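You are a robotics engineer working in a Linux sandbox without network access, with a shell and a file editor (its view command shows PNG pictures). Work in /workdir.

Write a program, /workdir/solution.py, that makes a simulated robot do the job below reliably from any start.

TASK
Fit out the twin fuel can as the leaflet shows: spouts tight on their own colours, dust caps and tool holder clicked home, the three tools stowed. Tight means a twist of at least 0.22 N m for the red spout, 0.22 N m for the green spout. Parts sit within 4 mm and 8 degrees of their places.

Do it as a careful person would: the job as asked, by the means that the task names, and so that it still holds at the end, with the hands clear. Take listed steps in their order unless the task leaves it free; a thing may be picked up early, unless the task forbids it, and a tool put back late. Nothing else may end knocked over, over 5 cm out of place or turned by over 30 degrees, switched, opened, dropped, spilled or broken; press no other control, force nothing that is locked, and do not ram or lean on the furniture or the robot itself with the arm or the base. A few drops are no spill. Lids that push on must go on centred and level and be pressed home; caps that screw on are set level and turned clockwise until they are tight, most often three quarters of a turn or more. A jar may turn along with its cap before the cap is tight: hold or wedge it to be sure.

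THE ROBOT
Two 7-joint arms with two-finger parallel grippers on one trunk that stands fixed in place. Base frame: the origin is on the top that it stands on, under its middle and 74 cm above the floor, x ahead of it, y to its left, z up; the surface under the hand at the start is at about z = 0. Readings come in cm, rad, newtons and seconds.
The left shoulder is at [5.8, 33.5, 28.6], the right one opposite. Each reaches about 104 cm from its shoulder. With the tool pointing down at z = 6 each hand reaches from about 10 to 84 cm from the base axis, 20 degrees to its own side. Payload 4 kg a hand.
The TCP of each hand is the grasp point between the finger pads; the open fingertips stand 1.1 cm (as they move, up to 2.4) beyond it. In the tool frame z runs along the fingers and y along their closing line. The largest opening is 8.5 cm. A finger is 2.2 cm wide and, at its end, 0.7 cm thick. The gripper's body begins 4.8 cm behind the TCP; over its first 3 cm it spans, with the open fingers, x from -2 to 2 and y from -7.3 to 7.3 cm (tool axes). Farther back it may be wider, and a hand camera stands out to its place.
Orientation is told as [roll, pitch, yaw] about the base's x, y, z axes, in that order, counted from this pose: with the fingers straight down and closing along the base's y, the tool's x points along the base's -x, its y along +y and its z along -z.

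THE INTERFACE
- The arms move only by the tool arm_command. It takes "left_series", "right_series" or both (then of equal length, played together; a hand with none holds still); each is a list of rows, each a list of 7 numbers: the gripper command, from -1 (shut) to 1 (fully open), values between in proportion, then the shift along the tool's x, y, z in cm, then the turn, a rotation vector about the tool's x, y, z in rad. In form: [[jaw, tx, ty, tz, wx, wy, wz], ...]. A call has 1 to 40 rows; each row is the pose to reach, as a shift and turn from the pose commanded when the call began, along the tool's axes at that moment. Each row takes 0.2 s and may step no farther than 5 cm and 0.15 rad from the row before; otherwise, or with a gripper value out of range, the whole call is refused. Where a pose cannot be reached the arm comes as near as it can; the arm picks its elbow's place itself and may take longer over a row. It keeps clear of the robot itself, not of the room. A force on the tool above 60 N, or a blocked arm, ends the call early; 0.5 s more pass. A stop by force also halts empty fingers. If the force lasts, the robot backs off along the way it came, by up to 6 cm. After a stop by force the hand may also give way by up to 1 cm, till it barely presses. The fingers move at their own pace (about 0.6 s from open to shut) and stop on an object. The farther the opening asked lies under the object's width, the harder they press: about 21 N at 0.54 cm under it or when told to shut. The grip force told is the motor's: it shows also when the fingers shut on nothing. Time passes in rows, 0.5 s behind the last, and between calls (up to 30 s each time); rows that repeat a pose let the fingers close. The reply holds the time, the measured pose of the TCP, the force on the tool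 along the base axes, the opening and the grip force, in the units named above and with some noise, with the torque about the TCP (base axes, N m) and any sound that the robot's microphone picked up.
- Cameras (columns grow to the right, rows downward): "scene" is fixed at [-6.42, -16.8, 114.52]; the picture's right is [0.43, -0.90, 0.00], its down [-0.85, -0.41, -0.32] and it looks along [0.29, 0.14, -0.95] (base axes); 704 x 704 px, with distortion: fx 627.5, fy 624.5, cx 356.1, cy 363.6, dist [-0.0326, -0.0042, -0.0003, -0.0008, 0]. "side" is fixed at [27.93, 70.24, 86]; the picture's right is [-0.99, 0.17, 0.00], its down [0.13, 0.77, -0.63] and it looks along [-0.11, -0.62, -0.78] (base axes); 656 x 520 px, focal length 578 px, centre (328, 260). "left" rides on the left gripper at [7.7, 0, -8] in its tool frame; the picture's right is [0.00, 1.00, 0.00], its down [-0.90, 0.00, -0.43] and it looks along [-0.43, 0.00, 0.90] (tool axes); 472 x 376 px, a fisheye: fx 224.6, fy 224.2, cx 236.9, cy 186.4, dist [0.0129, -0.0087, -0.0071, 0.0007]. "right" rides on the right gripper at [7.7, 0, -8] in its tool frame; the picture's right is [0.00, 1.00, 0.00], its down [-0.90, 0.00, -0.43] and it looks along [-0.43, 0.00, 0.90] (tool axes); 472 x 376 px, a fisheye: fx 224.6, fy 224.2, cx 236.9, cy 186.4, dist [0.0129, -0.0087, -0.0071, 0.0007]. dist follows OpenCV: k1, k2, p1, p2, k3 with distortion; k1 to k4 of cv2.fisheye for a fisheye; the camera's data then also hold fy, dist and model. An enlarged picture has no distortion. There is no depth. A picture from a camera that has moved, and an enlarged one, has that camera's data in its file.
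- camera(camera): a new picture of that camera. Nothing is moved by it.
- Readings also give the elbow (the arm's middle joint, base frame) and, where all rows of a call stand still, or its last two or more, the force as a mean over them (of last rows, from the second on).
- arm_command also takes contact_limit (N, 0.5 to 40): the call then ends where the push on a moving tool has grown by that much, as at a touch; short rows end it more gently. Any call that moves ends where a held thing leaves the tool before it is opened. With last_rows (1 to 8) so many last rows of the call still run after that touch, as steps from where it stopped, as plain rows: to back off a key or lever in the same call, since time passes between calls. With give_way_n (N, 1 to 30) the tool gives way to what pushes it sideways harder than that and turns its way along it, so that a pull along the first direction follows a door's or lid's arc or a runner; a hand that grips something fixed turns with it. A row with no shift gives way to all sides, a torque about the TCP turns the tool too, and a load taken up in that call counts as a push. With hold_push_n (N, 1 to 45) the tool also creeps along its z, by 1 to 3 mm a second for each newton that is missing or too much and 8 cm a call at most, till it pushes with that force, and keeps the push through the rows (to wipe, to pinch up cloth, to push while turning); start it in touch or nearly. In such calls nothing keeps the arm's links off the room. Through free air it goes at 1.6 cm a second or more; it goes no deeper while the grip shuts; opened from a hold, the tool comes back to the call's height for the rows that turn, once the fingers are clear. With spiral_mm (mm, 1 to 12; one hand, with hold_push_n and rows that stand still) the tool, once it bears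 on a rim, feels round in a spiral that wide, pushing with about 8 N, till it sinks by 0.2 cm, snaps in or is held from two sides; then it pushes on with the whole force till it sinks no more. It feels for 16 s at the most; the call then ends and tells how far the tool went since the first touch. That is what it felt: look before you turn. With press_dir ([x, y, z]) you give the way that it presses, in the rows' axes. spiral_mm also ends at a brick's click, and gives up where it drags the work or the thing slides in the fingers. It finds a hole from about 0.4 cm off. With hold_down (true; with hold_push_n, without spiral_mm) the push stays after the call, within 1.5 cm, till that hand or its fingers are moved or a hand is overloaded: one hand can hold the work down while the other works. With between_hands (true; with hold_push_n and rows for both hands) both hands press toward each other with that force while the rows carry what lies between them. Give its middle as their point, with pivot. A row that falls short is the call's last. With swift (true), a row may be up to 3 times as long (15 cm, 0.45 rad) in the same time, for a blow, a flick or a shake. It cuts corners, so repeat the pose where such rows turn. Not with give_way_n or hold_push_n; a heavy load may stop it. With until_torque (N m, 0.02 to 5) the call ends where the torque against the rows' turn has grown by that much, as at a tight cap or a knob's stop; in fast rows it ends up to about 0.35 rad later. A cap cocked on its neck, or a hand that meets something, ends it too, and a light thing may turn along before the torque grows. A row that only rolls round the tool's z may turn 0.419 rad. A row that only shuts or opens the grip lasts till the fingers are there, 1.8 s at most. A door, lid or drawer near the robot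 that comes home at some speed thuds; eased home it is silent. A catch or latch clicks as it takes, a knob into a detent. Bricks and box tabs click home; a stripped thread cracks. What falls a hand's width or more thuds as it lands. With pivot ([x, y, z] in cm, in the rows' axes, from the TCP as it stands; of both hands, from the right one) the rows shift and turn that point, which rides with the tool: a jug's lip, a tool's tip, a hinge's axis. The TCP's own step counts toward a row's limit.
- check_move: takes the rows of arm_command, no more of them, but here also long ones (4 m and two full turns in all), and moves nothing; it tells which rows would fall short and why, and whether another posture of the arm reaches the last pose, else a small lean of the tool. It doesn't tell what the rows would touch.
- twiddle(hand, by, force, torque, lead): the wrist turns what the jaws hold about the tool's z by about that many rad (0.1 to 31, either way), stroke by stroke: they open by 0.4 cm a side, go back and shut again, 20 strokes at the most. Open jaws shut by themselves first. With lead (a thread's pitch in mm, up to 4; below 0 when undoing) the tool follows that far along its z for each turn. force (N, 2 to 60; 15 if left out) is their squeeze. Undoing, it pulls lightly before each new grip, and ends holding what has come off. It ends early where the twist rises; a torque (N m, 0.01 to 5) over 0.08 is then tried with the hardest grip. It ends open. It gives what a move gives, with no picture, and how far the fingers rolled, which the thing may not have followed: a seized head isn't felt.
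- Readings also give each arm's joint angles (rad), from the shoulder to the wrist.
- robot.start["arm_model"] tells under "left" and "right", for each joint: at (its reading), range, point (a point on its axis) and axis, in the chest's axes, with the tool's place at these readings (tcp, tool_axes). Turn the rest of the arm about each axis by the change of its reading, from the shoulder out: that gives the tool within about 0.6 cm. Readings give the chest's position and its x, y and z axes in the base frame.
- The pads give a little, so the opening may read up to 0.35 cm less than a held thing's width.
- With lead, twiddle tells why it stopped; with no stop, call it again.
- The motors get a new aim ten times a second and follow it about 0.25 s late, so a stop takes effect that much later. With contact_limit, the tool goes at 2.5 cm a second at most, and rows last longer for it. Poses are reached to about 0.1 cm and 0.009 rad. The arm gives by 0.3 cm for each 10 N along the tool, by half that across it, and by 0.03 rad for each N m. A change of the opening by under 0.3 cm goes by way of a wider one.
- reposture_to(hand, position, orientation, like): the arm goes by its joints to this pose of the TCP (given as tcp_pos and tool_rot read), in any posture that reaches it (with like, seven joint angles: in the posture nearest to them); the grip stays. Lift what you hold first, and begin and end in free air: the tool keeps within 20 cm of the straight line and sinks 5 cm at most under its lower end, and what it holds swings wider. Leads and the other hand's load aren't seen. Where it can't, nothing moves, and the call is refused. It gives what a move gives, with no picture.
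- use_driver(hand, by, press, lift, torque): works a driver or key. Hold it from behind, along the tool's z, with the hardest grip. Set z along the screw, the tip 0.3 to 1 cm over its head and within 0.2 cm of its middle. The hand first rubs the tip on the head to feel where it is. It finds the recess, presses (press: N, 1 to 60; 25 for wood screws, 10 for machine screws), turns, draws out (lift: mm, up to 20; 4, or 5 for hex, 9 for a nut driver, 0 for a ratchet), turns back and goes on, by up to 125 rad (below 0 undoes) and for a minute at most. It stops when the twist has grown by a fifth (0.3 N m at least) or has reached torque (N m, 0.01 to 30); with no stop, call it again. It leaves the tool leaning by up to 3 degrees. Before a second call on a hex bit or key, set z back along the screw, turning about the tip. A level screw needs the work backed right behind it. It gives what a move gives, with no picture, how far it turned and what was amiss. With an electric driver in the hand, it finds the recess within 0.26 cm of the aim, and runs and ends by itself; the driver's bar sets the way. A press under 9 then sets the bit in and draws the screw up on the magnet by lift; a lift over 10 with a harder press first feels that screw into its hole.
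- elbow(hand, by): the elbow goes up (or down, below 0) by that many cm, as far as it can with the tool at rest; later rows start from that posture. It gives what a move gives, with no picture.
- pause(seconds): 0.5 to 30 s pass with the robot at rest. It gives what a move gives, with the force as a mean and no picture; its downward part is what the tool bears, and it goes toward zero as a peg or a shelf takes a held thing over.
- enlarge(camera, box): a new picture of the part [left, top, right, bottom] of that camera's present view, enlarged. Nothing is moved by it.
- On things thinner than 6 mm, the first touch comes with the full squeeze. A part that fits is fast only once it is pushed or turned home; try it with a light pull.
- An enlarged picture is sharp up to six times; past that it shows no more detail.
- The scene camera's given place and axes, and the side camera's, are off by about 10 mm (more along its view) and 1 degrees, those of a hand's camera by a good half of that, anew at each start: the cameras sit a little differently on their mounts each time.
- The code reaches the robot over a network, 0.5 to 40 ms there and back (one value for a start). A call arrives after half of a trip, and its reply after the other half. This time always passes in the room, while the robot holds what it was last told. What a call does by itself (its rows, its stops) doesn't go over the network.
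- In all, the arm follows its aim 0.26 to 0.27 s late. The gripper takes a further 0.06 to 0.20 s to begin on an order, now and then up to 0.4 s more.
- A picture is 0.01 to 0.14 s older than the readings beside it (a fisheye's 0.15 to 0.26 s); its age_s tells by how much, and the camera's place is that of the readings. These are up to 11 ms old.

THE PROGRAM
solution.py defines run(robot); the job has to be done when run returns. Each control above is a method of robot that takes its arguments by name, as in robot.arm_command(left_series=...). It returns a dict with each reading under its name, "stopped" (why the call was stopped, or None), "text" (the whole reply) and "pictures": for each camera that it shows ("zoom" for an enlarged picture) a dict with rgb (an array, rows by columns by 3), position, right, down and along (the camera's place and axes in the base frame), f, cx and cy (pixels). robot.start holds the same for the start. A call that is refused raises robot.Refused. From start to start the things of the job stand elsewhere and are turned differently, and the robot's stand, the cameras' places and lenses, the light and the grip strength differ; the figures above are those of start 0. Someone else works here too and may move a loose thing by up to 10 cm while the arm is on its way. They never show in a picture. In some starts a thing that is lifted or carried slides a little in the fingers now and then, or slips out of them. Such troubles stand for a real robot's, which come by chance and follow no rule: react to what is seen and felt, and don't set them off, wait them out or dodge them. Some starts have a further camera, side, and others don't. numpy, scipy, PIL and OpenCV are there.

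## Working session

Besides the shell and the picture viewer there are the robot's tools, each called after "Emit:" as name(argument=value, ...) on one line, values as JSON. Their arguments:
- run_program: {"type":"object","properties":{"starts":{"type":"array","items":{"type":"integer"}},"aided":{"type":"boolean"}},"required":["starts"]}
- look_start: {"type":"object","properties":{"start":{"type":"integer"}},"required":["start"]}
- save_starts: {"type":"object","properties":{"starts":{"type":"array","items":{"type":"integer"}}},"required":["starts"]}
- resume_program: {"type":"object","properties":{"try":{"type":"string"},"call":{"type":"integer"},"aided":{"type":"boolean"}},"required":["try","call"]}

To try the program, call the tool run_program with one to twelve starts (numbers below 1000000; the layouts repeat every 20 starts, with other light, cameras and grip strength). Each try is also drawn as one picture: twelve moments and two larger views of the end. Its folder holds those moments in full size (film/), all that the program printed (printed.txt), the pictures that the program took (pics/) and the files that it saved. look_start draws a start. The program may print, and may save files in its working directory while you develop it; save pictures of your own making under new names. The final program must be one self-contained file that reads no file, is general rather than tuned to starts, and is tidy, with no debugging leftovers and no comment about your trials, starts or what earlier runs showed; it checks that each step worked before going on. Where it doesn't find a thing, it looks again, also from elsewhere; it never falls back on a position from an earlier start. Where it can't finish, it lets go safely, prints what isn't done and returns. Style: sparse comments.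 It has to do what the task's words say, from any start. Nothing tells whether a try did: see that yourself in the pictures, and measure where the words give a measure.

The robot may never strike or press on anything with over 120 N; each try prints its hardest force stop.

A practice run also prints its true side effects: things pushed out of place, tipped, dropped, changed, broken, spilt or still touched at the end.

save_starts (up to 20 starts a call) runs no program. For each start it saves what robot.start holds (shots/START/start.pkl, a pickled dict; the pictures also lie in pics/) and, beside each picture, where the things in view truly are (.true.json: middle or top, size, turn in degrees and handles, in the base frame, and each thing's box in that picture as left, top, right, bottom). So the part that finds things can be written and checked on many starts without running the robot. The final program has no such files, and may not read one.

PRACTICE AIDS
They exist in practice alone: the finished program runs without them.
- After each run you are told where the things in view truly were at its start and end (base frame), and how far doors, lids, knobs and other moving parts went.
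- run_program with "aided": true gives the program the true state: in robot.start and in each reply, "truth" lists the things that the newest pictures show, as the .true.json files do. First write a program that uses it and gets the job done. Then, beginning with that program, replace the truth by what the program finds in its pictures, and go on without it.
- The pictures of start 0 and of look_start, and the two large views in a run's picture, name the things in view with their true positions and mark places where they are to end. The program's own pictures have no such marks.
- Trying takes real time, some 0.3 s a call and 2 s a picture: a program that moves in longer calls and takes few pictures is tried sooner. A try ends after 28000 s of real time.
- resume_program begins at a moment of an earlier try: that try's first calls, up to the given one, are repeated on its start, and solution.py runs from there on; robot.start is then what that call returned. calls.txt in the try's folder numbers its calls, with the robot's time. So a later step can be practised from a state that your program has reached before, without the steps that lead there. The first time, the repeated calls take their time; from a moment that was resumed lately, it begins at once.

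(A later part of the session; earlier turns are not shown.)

Emit:
run_program(starts=[21,40,44], aided=true)

```text
start 21: the program ran to its end; ended at 223 s after 104 calls; force stops 0; side effects: can seal is still touched; picture: runs/026_start21/film.png
truly, at the start (base frame, cm): twin fuel can middle [32.9, 1.2, 10.8], turned 30.0 degrees; sealing ring middle [27.7, 31.7, 1.5], turned -90.0 degrees; neck strainer middle [45.3, 19.9, 2.2], turned 120.0 degrees; sealing ring middle [27.7, 23.3, 1.5], turned -90.0 degrees; neck strainer middle [16.8, 34.3, 1.8], turned -44.0 degrees; pocket wedge middle [29.7, -36.1, 2.0], turned -90.0 degrees; timber crayon middle [29.4, -29.7, 2.0], turned -90.0 degrees; black plug spanner middle [32.6, -22.4, 1.5], turned -90.0 degrees; red spout middle [58.5, 7.8, 5.0], turned -163.0 degrees; red dust cap middle [47.5, 35.2, 1.5], turned 123.0 degrees; green spout middle [55.4, 37.3, 5.0], turned 6.0 degrees; green dust cap middle [62.0, 22.6, 1.1], turned -113.0 degrees; tool holder middle [46.7, -30.9, 5.3], turned -90.0 degrees; blue fittings tray middle [36.6, 27.5, 0.6], turned -90.0 degrees; beige tool tray middle [36.6, -29.5, 0.8], turned -90.0 degrees; fuel can leaflet middle [63.1, -38.0, 13.3], turned -90.0 degrees
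truly, at the end (base frame, cm): twin fuel can middle [32.9, 1.2, 10.8], turned 30.0 degrees; sealing ring middle [27.7, 31.7, 1.5], turned -90.0 degrees; neck strainer middle [45.3, 19.9, 2.2], turned 120.0 degrees; sealing ring middle [23.7, -56.0, 40.6], turned 39.0 degrees; neck strainer middle [16.8, 34.3, 1.8], turned -44.0 degrees; pocket wedge middle [29.7, -36.1, 2.0], turned -90.0 degrees; timber crayon middle [29.4, -29.7, 2.0], turned -90.0 degrees; black plug spanner middle [32.6, -22.4, 1.5], turned -90.0 degrees; red spout middle [58.5, 7.8, 5.0], turned -163.0 degrees; red dust cap middle [47.5, 35.2, 1.5], turned 123.0 degrees; green spout middle [55.4, 37.3, 5.0], turned 6.0 degrees; green dust cap middle [62.0, 22.6, 1.1], turned -113.0 degrees; tool holder middle [46.7, -30.9, 5.3], turned -90.0 degrees
Trying again: the sealing ring of the red side cannot be brought to its place as it is held
Trying again: the sealing ring of the red side cannot be brought to its place as it is held
Trying again: the sealing ring of the red side cannot be brought to its place as it is held
Trying again: the sealing ring of the red side cannot be brought to its place as it is held
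Trying again: the sealing ring of the red side cannot be brought to its place as it is held
Giving up: the sealing ring of the red side cannot be brought to its place as it is held
Not fitted: sealing ring of the red side, sealing ring of the green side, strainer of the red side, strainer of the green side, spout of the red side, spout of the green side, dust cap of the red side, dust cap of the green side, tool holder, wedge, crayon, spanner

start 40: the program ran to its end; ended at 285 s after 152 calls; force stops 0; side effects: can seal is still touched; picture: runs/026_start40/film.png
truly, at the start (base frame, cm): twin fuel can middle [34.5, 6.7, 10.8], turned -89.0 degrees; sealing ring middle [20.8, 37.9, 1.5], turned -91.0 degrees; neck strainer middle [47.4, 36.4, 1.8], turned -81.0 degrees; sealing ring middle [20.6, 29.5, 1.5], turned -91.0 degrees; neck strainer middle [41.7, 31.0, 2.2], turned 103.0 degrees; pocket wedge middle [25.0, -30.3, 2.0], turned -87.0 degrees; timber crayon middle [24.3, -23.9, 2.0], turned -87.0 degrees; black plug spanner middle [27.1, -16.5, 1.5], turned -87.0 degrees; red spout middle [13.7, 12.8, 5.0], turned -86.0 degrees; red dust cap middle [45.9, -3.6, 1.1], turned -90.0 degrees; green spout middle [19.0, 5.6, 5.0], turned 79.0 degrees; green dust cap middle [46.6, 7.0, 1.1], turned -110.0 degrees; tool holder middle [36.4, -27.4, 5.3], turned -96.0 degrees; beige tool tray middle [31.5, -23.4, 0.8], turned -87.0 degrees; fuel can leaflet middle [58.1, -33.0, 13.3], turned -90.0 degrees
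truly, at the end (base frame, cm): twin fuel can middle [34.5, 6.7, 10.8], turned -89.0 degrees; sealing ring middle [23.9, -56.0, 40.4], turned -17.0 degrees; neck strainer middle [47.4, 36.4, 1.8], turned -81.0 degrees; sealing ring middle [35.3, 15.9, 17.1], turned -89.0 degrees; neck strainer middle [41.7, 31.0, 2.2], turned 103.0 degrees; pocket wedge middle [25.0, -30.3, 2.0], turned -87.0 degrees; timber crayon middle [24.3, -23.9, 2.0], turned -87.0 degrees; black plug spanner middle [27.1, -16.5, 1.5], turned -87.0 degrees; red spout middle [13.7, 12.8, 5.0], turned -86.0 degrees; red dust cap middle [45.9, -3.6, 1.1], turned -90.0 degrees; green spout middle [19.0, 5.6, 5.0], turned 79.0 degrees; green dust cap middle [46.6, 7.0, 1.1], turned -110.0 degrees; tool holder middle [36.4, -27.4, 5.3], turned -96.0 degrees
Trying again: the sealing ring of the green side cannot be brought to its place as it is held
Trying again: the sealing ring of the green side cannot be brought to its place as it is held
Trying again: the sealing ring of the green side cannot be brought to its place as it is held
Trying again: the sealing ring of the green side cannot be brought to its place as it is held
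Trying again: the sealing ring of the green side cannot be brought to its place as it is held
Giving up: the sealing ring of the green side cannot be brought to its place as it is held
Not fitted: sealing ring of the green side, strainer of the red side, strainer of the green side, spout of the red side, spout of the green side, dust cap of the red side, dust cap of the green side, tool holder, wedge, crayon, spanner

start 44: the program ran to its end; ended at 236 s after 105 calls; force stops 0; side effects: can seal is still touched; picture: runs/026_start44/film.png
truly, at the start (base frame, cm): twin fuel can middle [25.2, -0.9, 10.8], turned 96.0 degrees; sealing ring middle [17.7, 31.7, 1.5], turned -90.0 degrees; neck strainer middle [25.5, 25.1, 2.2], turned -80.0 degrees; sealing ring middle [17.7, 23.3, 1.5], turned -90.0 degrees; neck strainer middle [43.1, 13.6, 1.8], turned 43.0 degrees; pocket wedge middle [19.8, -36.7, 2.0], turned -91.0 degrees; timber crayon middle [19.5, -30.3, 2.0], turned -91.0 degrees; black plug spanner middle [22.8, -23.1, 1.5], turned -91.0 degrees; red spout middle [51.7, 23.7, 5.0], turned 33.0 degrees; red dust cap middle [37.6, 33.1, 1.5], turned 167.0 degrees; green spout middle [9.3, 10.9, 5.0], turned 114.0 degrees; green dust cap middle [43.7, -8.4, 1.1], turned -51.0 degrees; tool holder middle [31.5, -35.6, 5.3], turned 87.0 degrees; fuel can leaflet middle [52.9, -36.1, 13.3], turned -91.0 degrees; blue fittings tray middle [26.6, 27.5, 0.6], turned -90.0 degrees; beige tool tray middle [26.7, -30.2, 0.8], turned -91.0 degrees
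truly, at the end (base frame, cm): twin fuel can middle [25.2, -0.9, 10.8], turned 96.0 degrees; sealing ring middle [23.9, -56.0, 40.6], turned 149.0 degrees; neck strainer middle [25.5, 25.1, 2.2], turned -80.0 degrees; sealing ring middle [17.7, 23.3, 1.5], turned -90.0 degrees; neck strainer middle [43.1, 13.6, 1.8], turned 43.0 degrees; pocket wedge middle [19.8, -36.7, 2.0], turned -91.0 degrees; timber crayon middle [19.5, -30.3, 2.0], turned -91.0 degrees; black plug spanner middle [22.8, -23.1, 1.5], turned -91.0 degrees; red spout middle [51.7, 23.7, 5.0], turned 33.0 degrees; red dust cap middle [37.6, 33.1, 1.5], turned 167.0 degrees; green spout middle [9.3, 10.9, 5.0], turned 114.0 degrees; green dust cap middle [43.7, -8.4, 1.1], turned -51.0 degrees; tool holder middle [31.5, -35.6, 5.3], turned 87.0 degrees; blue t-shirt middle [34.6, 64.6, 0.2]
Trying again: the sealing ring of the red side cannot be brought to its place as it is held
Trying again: the sealing ring of the red side cannot be brought to its place as it is held
Trying again: the sealing ring of the red side cannot be brought to its place as it is held
Trying again: the sealing ring of the red side cannot be brought to its place as it is held
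Trying again: the sealing ring of the red side cannot be brought to its place as it is held
Giving up: the sealing ring of the red side cannot be brought to its place as it is held
Not fitted: sealing ring of the red side, sealing ring of the green side, strainer of the red side, strainer of the green side, spout of the red side, spout of the green side, dust cap of the red side, dust cap of the green side, tool holder, wedge, crayon, spanner
```

```bash
cd /workdir/runs && cut -c1-230 026_start40/log.txt | head -120
```

```text
   0    0    0  survey
  30   58   76   identify can True [34.27  6.41 10.8 ]
  30   58   76   calibrate left can .
  52   79  115    fit1 can v4 sup 0.91 n 2552 mid [34.46  6.62 10.8 ] tilt 0.0 moved 0.28 doubt [0. 0. 0.] err [-0.11 -0.1  -0.68] truetilt 0
  52   79  118    fit2 can v4 sup 0.91 n 2552 mid [34.46  6.62 10.8 ] tilt 0.0 moved 0.00 doubt [0. 0. 0.] err [-0.11 -0.1  -0.68] truetilt 0
  52   79  123    fit3 can v17 sup 0.90 n 7126 mid [34.45  6.6  10.8 ] tilt 0.0 moved 0.03 doubt [0. 0. 0.] err [-0.12 -0.12 -0.37] truetilt 0
  52   79  126    fit4 can v17 sup 0.90 n 7124 mid [34.45  6.6  10.8 ] tilt 0.0 moved 0.00 doubt [0. 0. 0.] err [-0.12 -0.12 -0.37] truetilt 0
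  52   79  126   lens [-0.51 -0.4  -0.26 -0.65  0.28 -0.18]
  52   79  126   calibrate right can .
  76  121  187    fit5 can v4 sup 0.92 n 2539 mid [34.47  6.64 10.8 ] tilt 0.0 moved 0.05 doubt [0.01 0.01 0.  ] err [-0.1  -0.08 -0.57] truetilt 0
  76  121  191    fit6 can v4 sup 0.92 n 2538 mid [34.46  6.64 10.8 ] tilt 0.0 moved 0.01 doubt [0.01 0.01 0.  ] err [-0.11 -0.08 -0.59] truetilt 0
  76  121  196    fit7 can v16 sup 0.91 n 6110 mid [34.47  6.63 10.8 ] tilt 0.0 moved 0.01 doubt [0. 0. 0.] err [-0.1  -0.08 -0.39] truetilt 0
  76  121  199    fit8 can v16 sup 0.91 n 6110 mid [34.48  6.63 10.8 ] tilt 0.0 moved 0.00 doubt [0. 0. 0.] err [-0.09 -0.08 -0.4 ] truetilt 0
  76  121  199   lens [ 0.03  0.07 -0.54  0.45 -0.21 -0.31]
  82  152  241   fit9 leaflet v10 sup 0.93 n 912 mid [ 58.05 -33.01  13.25] tilt 0.0 moved 0.01 doubt [0.01 0.01 0.  ] 
  82  152  246    fit10 blue tray v9 sup 0.90 n 548 mid [29.66 33.38  0.6 ] tilt 0.0 moved 0.06 doubt [0.02 0.01 0.  ] 
  82  152  247    fit11 blue tray v9 sup 0.56 n 402 mid [37.58 56.01  0.6 ] tilt 0.0 moved 0.11 doubt [0.03 0.02 0.  ] 
  82  152  248    fit12 blue tray v9 sup 0.49 n 397 mid [41.61 56.01  0.6 ] tilt 0.0 moved 0.16 doubt [0.03 0.02 0.  ] 
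  82  152  248   identify blue tray True [29.66 33.38  0.6 ]
  82  152  256    fit13 tool tray v9 sup 0.95 n 652 mid [ 30.99 -23.36   1.  ] tilt 0.0 moved 0.09 doubt [0.01 0.01 0.  ] 
  82  152  256   identify tool tray True [ 30.99 -23.36   1.  ]
  82  152  271    fit14 tool holder v9 sup 0.87 n 1832 mid [ 36.36 -27.43   5.19] tilt 0.4 moved 0.14 doubt [0.01 0.01 0.02] err [-0.04 -0.03 -0.11] truetilt 0
  82  152  271   identify tool holder True [ 36.36 -27.43   5.19]
  82  152  275    fit15 spout of the r v9 sup 0.85 n 1659 mid [13.7  12.74  5.02] tilt 0.3 moved 0.20 doubt [0.01 0.01 0.01] err [ 0.   -0.06  0.02] truetilt 0
  82  152  275   identify spout of the red side True [13.7  12.74  5.02]
  82  152  280    fit16 spout of the g v9 sup 0.86 n 1656 mid [19.04  5.57  5.07] tilt 0.2 moved 0.12 doubt [0.01 0.01 0.01] err [ 0.04 -0.03  0.07] truetilt 0
  82  152  280   identify spout of the green side True [19.04  5.57  5.07]
  82  152  299    fit17 spanner v9 sup 0.83 n 1408 mid [ 27.15 -16.54   1.66] tilt 91.6 moved 0.09 doubt [0.01 0.01 0.02] err [ 0.05 -0.04  0.16] truetilt 90
  82  152  299   identify spanner True [ 27.15 -16.54   1.66]
  82  152  309    fit18 wedge v9 sup 0.91 n 912 mid [ 24.89 -30.3    1.92] tilt 106.3 moved 0.32 doubt [0.01 0.01 0.03] err [-0.11 -0.   -0.08] truetilt 84
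  82  152  310    fit19 wedge v9 sup 0.57 n 765 mid [ 29.2  -30.06   1.26] tilt 86.7 moved 0.22 doubt [0.11 0.03 0.05] err [ 4.2   0.24 -0.74] truetilt 84
  82  152  310   identify wedge True [ 24.89 -30.3    1.92]
  82  152  312    fit20 strainer of th v9 sup 0.98 n 691 mid [41.65 30.89  2.33] tilt 0.6 moved 0.11 doubt [0.02 0.02 0.03] err [-0.05 -0.11  0.13] truetilt 0
  82  152  313    fit21 strainer of th v9 sup 0.98 n 622 mid [47.39 36.26  1.84] tilt 0.1 moved 0.14 doubt [0.02 0.02 0.04] err [-0.01 -0.14  0.04] truetilt 0
  82  152  313   identify strainer of the red side True [41.65 30.89  2.33]
  82  152  314    fit22 strainer of th v9 sup 0.98 n 622 mid [47.39 36.26  1.84] tilt 0.1 moved 0.14 doubt [0.02 0.02 0.04] err [-0.01 -0.14  0.04] truetilt 0
  82  152  314   identify strainer of the green side True [47.39 36.26  1.84]
  82  152  321    fit23 crayon v9 sup 0.86 n 665 mid [ 24.49 -23.91   2.08] tilt 90.5 moved 0.26 doubt [0.02 0.01 0.03] err [ 0.19 -0.01  0.08] truetilt 90
  82  152  321   identify crayon True [ 24.49 -23.91   2.08]
  82  152  324    fit24 sealing ring o v9 sup 0.81 n 1415 mid [20.6  29.42  1.62] tilt 0.6 moved 0.24 doubt [0.01 0.01 0.02] err [ 0.   -0.08  0.12] truetilt 0
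  82  152  325    fit25 sealing ring o v9 sup 0.83 n 968 mid [20.77 37.74  1.32] tilt 0.4 moved 0.14 doubt [0.01 0.02 0.04] err [-0.03 -0.16 -0.18] truetilt 0
  82  152  325   identify sealing ring of the red side True [20.6  29.42  1.62]
  82  152  328    fit26 sealing ring o v9 sup 0.83 n 968 mid [20.77 37.74  1.32] tilt 0.4 moved 0.14 doubt [0.01 0.02 0.04] err [-0.03 -0.16 -0.18] truetilt 0
  82  152  328   identify sealing ring of the green side True [20.77 37.74  1.32]
  82  152  329    fit27 dust cap of th v9 sup 0.87 n 402 mid [45.83 -3.64  1.13] tilt 0.5 moved 0.09 doubt [0.01 0.01 0.03] err [-0.07 -0.04  0.03] truetilt 0
  82  152  329   identify dust cap of the red side True [45.83 -3.64  1.13]
  82  152  331    fit28 dust cap of th v9 sup 0.91 n 460 mid [46.61  6.98  1.26] tilt 0.2 moved 0.23 doubt [0.01 0.01 0.02] err [ 0.01 -0.02  0.16] truetilt 0
  82  152  331   identify dust cap of the green side True [46.61  6.98  1.26]
  82  152  331  SNAP 82 sealing ring of the red side
  82  152  331  install sealing ring of the red side
  82  152  331   fetch sealing ring of the red side
  82  152  332    choose right lean 0 w 5.2 open 7.2 cost 0.4
  92  204  388     fit29 sealing ring o v1 sup 0.90 n 204 mid [20.61 29.42  1.42] tilt 0.1 moved 0.05 doubt [0.01 0.01 0.04] err [ 0.01 -0.08 -0.08] truetilt 0
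  92  204  388     fit30 sealing ring o v1 sup 0.91 n 204 mid [20.61 29.42  1.44] tilt 0.2 moved 0.02 doubt [0.01 0.01 0.04] err [ 0.01 -0.08 -0.06] truetilt 0
  95  207  395     fit31 sealing ring o v1 sup 0.93 n 202 mid [20.58 29.39  1.5 ] tilt 0.4 moved 0.08 doubt [0.01 0.01 0.03] err [-0.02 -0.11  0.  ] truetilt 0
  95  207  395     fit32 sealing ring o v2 sup 0.95 n 406 mid [20.62 29.45  1.57] tilt 1.0 moved 0.10 doubt [0.01 0.01 0.02] err [ 0.02 -0.05  0.07] truetilt 0
 103  216  408    take -> None r [20.65 29.46  3.17] tilt 1 F[0.06 0.03 0.04] T[0.   0.01 0.01] gap 5.23 q7 -0.52 held [20.63 29.45  1.27] tilt 1.1
 106  220  416     fit33 sealing ring o v1 sup 0.88 n 197 mid [20.65 29.26 12.27] tilt 3.2 moved 0.13 doubt [0.02 0.01 0.03] err [-0.05 -0.24 -0.03] truetilt 4
 106  220  416     fit34 sealing ring o v1 sup 0.88 n 197 mid [20.65 29.26 12.27] tilt 3.2 moved 0.13 doubt [0.02 0.01 0.03] err [-0.05 -0.24 -0.03] truetilt 4
 106  220  417    feel [-0.13  0.1   1.91] r [20.64 29.41 13.88] tilt 1 F[-0.26  0.18 -0.23] T[ 0.01  0.01 -0.02] gap 5.23 q7 -0.48 held [20.66 29.27 11.97] tilt 3.2
 106  220  417   bring right sealing ring of the red side
 111  226  430     fit35 sealing ring o v1 sup 0.87 n 199 mid [35.34 15.87 24.08] tilt 1.0 moved 0.03 doubt [0.02 0.01 0.03] err [-0.06 -0.23 -0.02] truetilt 1
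 111  226  430     fit36 sealing ring o v1 sup 0.87 n 199 mid [35.34 15.87 24.08] tilt 1.0 moved 0.03 doubt [0.02 0.01 0.03] err [-0.06 -0.23 -0.02] truetilt 1
 111  226  430    feel [-0.14  0.09  1.89] r [35.43 16.04 25.66] tilt 3 F[-0.08  0.07 -0.07] T[-0.02 -0.04  0.  ] gap 5.23 q7 -0.13 held [35.35 15.86 23.78] tilt 1.0
 113  226  435     fit37 can v2 sup 0.85 n 658 mid [34.46  6.6  10.8 ] tilt 0.0 moved 0.04 doubt [0.01 0.   0.  ] err [-0.11 -0.12 -0.5 ] truetilt 0
 116  231  443     fit38 sealing ring o v1 sup 0.91 n 198 mid [35.38 15.72 20.74] tilt 0.4 moved 0.05 doubt [0.02 0.01 0.03] err [-0.02 -0.18 -0.06] truetilt 0
 116  231  443     fit39 sealing ring o v1 sup 0.91 n 198 mid [35.38 15.72 20.74] tilt 0.4 moved 0.05 doubt [0.02 0.01 0.03] err [-0.02 -0.18 -0.06] truetilt 0
 116  231  443    feel [-0.09  0.09  1.87] r [35.47 15.83 22.31] tilt 4 F[-0.09 -0.09  0.06] T[0.01 0.   0.01] gap 5.23 q7 -0.13 held [35.39 15.72 20.44] tilt 0.4
 118  231  449     fit40 can v4 sup 0.85 n 1299 mid [34.46  6.61 10.8 ] tilt 0.0 moved 0.01 doubt [0. 0. 0.] err [-0.11 -0.11 -0.46] truetilt 0
 124  239  463   brought r [35.39 15.95 21.41] tilt 4 F[ 0.4  0.4 -0.9] T[-0.02  0.02  0.01] gap 5.23 q7 -0.13 held [35.31 15.84 19.54] tilt 0.4
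 125  242  469    arm_command ["stopped in row 15 (right hand): the force on the tool changed by as much as was asked; the commanded pose now lies on the row's line, as far along as the tool got"]
 125  242  469   lower -> 0.39 r [35.41 15.92 19.01] tilt 4 F[ 0.6 -0.2  0.4] T[-0.02 -0.03 -0.02] gap 5.23 q7 -0.14 held [35.33 15.81 17.14] tilt 0.4
 128  247  475   let_go -> None r [35.42 15.97 26.01] tilt 4 F[ 0.09 -0.02 -0.16] T[-0.01  0.    0.  ] gap 6.28 q7 -0.11
 128  247  475   check right sealing ring of the red side
 131  247  481     fit41 can v2 sup 0.89 n 806 mid [34.47  6.63 10.8 ] tilt 0.0 moved 0.02 doubt [0. 0. 0.] err [-0.1  -0.09 -0.45] truetilt 0
 131  247  482    fit42 sealing ring o v2 sup 0.84 n 268 mid [35.35 15.72 17.05] tilt 0.8 moved 0.11 doubt [0.01 0.01 0.04] err [ 0.05 -0.18 -0.05] truetilt 0
 131  247  482  SNAP 131 sealing ring of the green side
 131  247  482  install sealing ring of the green side
 131  247  482   fetch sealing ring of the green side
 131  247  483    choose right lean 15 w 5.2 open 7.2 cost 0.1
 136  256  495     fit43 sealing ring o v1 sup 0.91 n 199 mid [20.88 37.83  1.45] tilt 0.4 moved 0.39 doubt [0.   0.01 0.03] err [ 0.08 -0.07 -0.05] truetilt 0
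 136  256  495     fit44 sealing ring o v1 sup 0.91 n 199 mid [20.88 37.83  1.45] tilt 0.4 moved 0.01 doubt [0.   0.01 0.03] err [ 0.08 -0.07 -0.05] truetilt 0
 139  259  501     fit45 sealing ring o v1 sup 0.93 n 201 mid [20.89 37.79  1.45] tilt 0.5 moved 0.04 doubt [0.   0.01 0.03] err [ 0.09 -0.11 -0.05] truetilt 0
 139  259  502     fit46 sealing ring o v2 sup 0.94 n 400 mid [20.88 37.82  1.48] tilt 0.6 moved 0.05 doubt [0.   0.01 0.02] err [ 0.08 -0.08 -0.02] truetilt 0
 146  267  512    take -> None r [20.98 37.39  3.01] tilt 16 F[ 0.11 -0.14  0.05] T[ 0.    0.02 -0.02] gap 5.02 q7 0.40 held [20.86 37.82  1.17] tilt 0.6
 149  271  522     fit47 sealing ring o v1 sup 0.89 n 194 mid [20.92 37.72 12.5 ] tilt 0.9 moved 0.05 doubt [0.01 0.01 0.02] err [ 0.12 -0.08 -0.1 ] truetilt 2
 149  271  523     fit48 sealing ring o v1 sup 0.89 n 194 mid [20.92 37.72 12.5 ] tilt 0.9 moved 0.05 doubt [0.01 0.01 0.02] err [ 0.12 -0.08 -0.1 ] truetilt 2
 149  271  523    feel [-0.08  0.05  1.88] r [20.99 37.3  14.03] tilt 16 F[0.24 0.22 0.21] T[0.01 0.   0.01] gap 5.02 q7 0.41 held [20.93 37.72 12.2 ] tilt 0.9
 149  271  523   bring right sealing ring of the green side
 149  271  523    pass_over right sealing ring of the green side
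 149  271  523     !! pass_over the sealing ring of the green side cannot be brought to its place as it is held
 149  271  523    !! bring the sealing ring of the green side cannot be brought to its place as it is held
 149  271  523   !! install the sealing ring of the green side cannot be brought to its place as it is held
 149  271  523  SNAP 149 sealing ring of the green side
 149  271  523  install sealing ring of the green side
 149  271  523   bring right sealing ring of the green side
 149  271  523    pass_over right sealing ring of the green side
 149  271  523     !! pass_over the sealing ring of the green side cannot be brought to its place as it is held
 149  271  523    !! bring the sealing ring of the green side cannot be brought to its place as it is held
 149  271  523   !! install the sealing ring of the green side cannot be brought to its place as it is held
 149  271  523  SNAP 149 sealing ring of the green side
 149  271  523  install sealing ring of the green side
 149  271  523   bring right sealing ring of the green side
 149  271  523    pass_over right sealing ring of the green side
 149  271  524     !! pass_over the sealing ring of the green side cannot be brought to its place as it is held
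 149  271  524    !! bring the sealing ring of the green side cannot be brought to its place as it is held
 149  271  524   !! install the sealing ring of the green side cannot be brought to its place as it is held
 149  271  524  SNAP 149 sealing ring of the green side
 149  271  524  install sealing ring of the green side
 149  271  524   bring right sealing ring of the green side
 149  271  524    pass_over right sealing ring of the green side
 149  271  524     !! pass_over the sealing ring of the green side cannot be brought to its place as it is held
 149  271  524    !! bring the sealing ring of the green side cannot be brought to its place as it is held
 149  271  524   !! install the sealing ring of the green side cannot be brought to its place as it is held
 149  271  524  SNAP 149 sealing ring of the green side
 149  271  524  install sealing ring of the green side
 149  271  524   bring right sealing ring of the green side
 149  271  524    pass_over right sealing ring of the green side
 149  271  524     !! pass_over the sealing ring of the green side cannot be brought to its place as it is held
 149  271  524    !! bring the sealing ring of the green side cannot be brought to its place as it is held
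```

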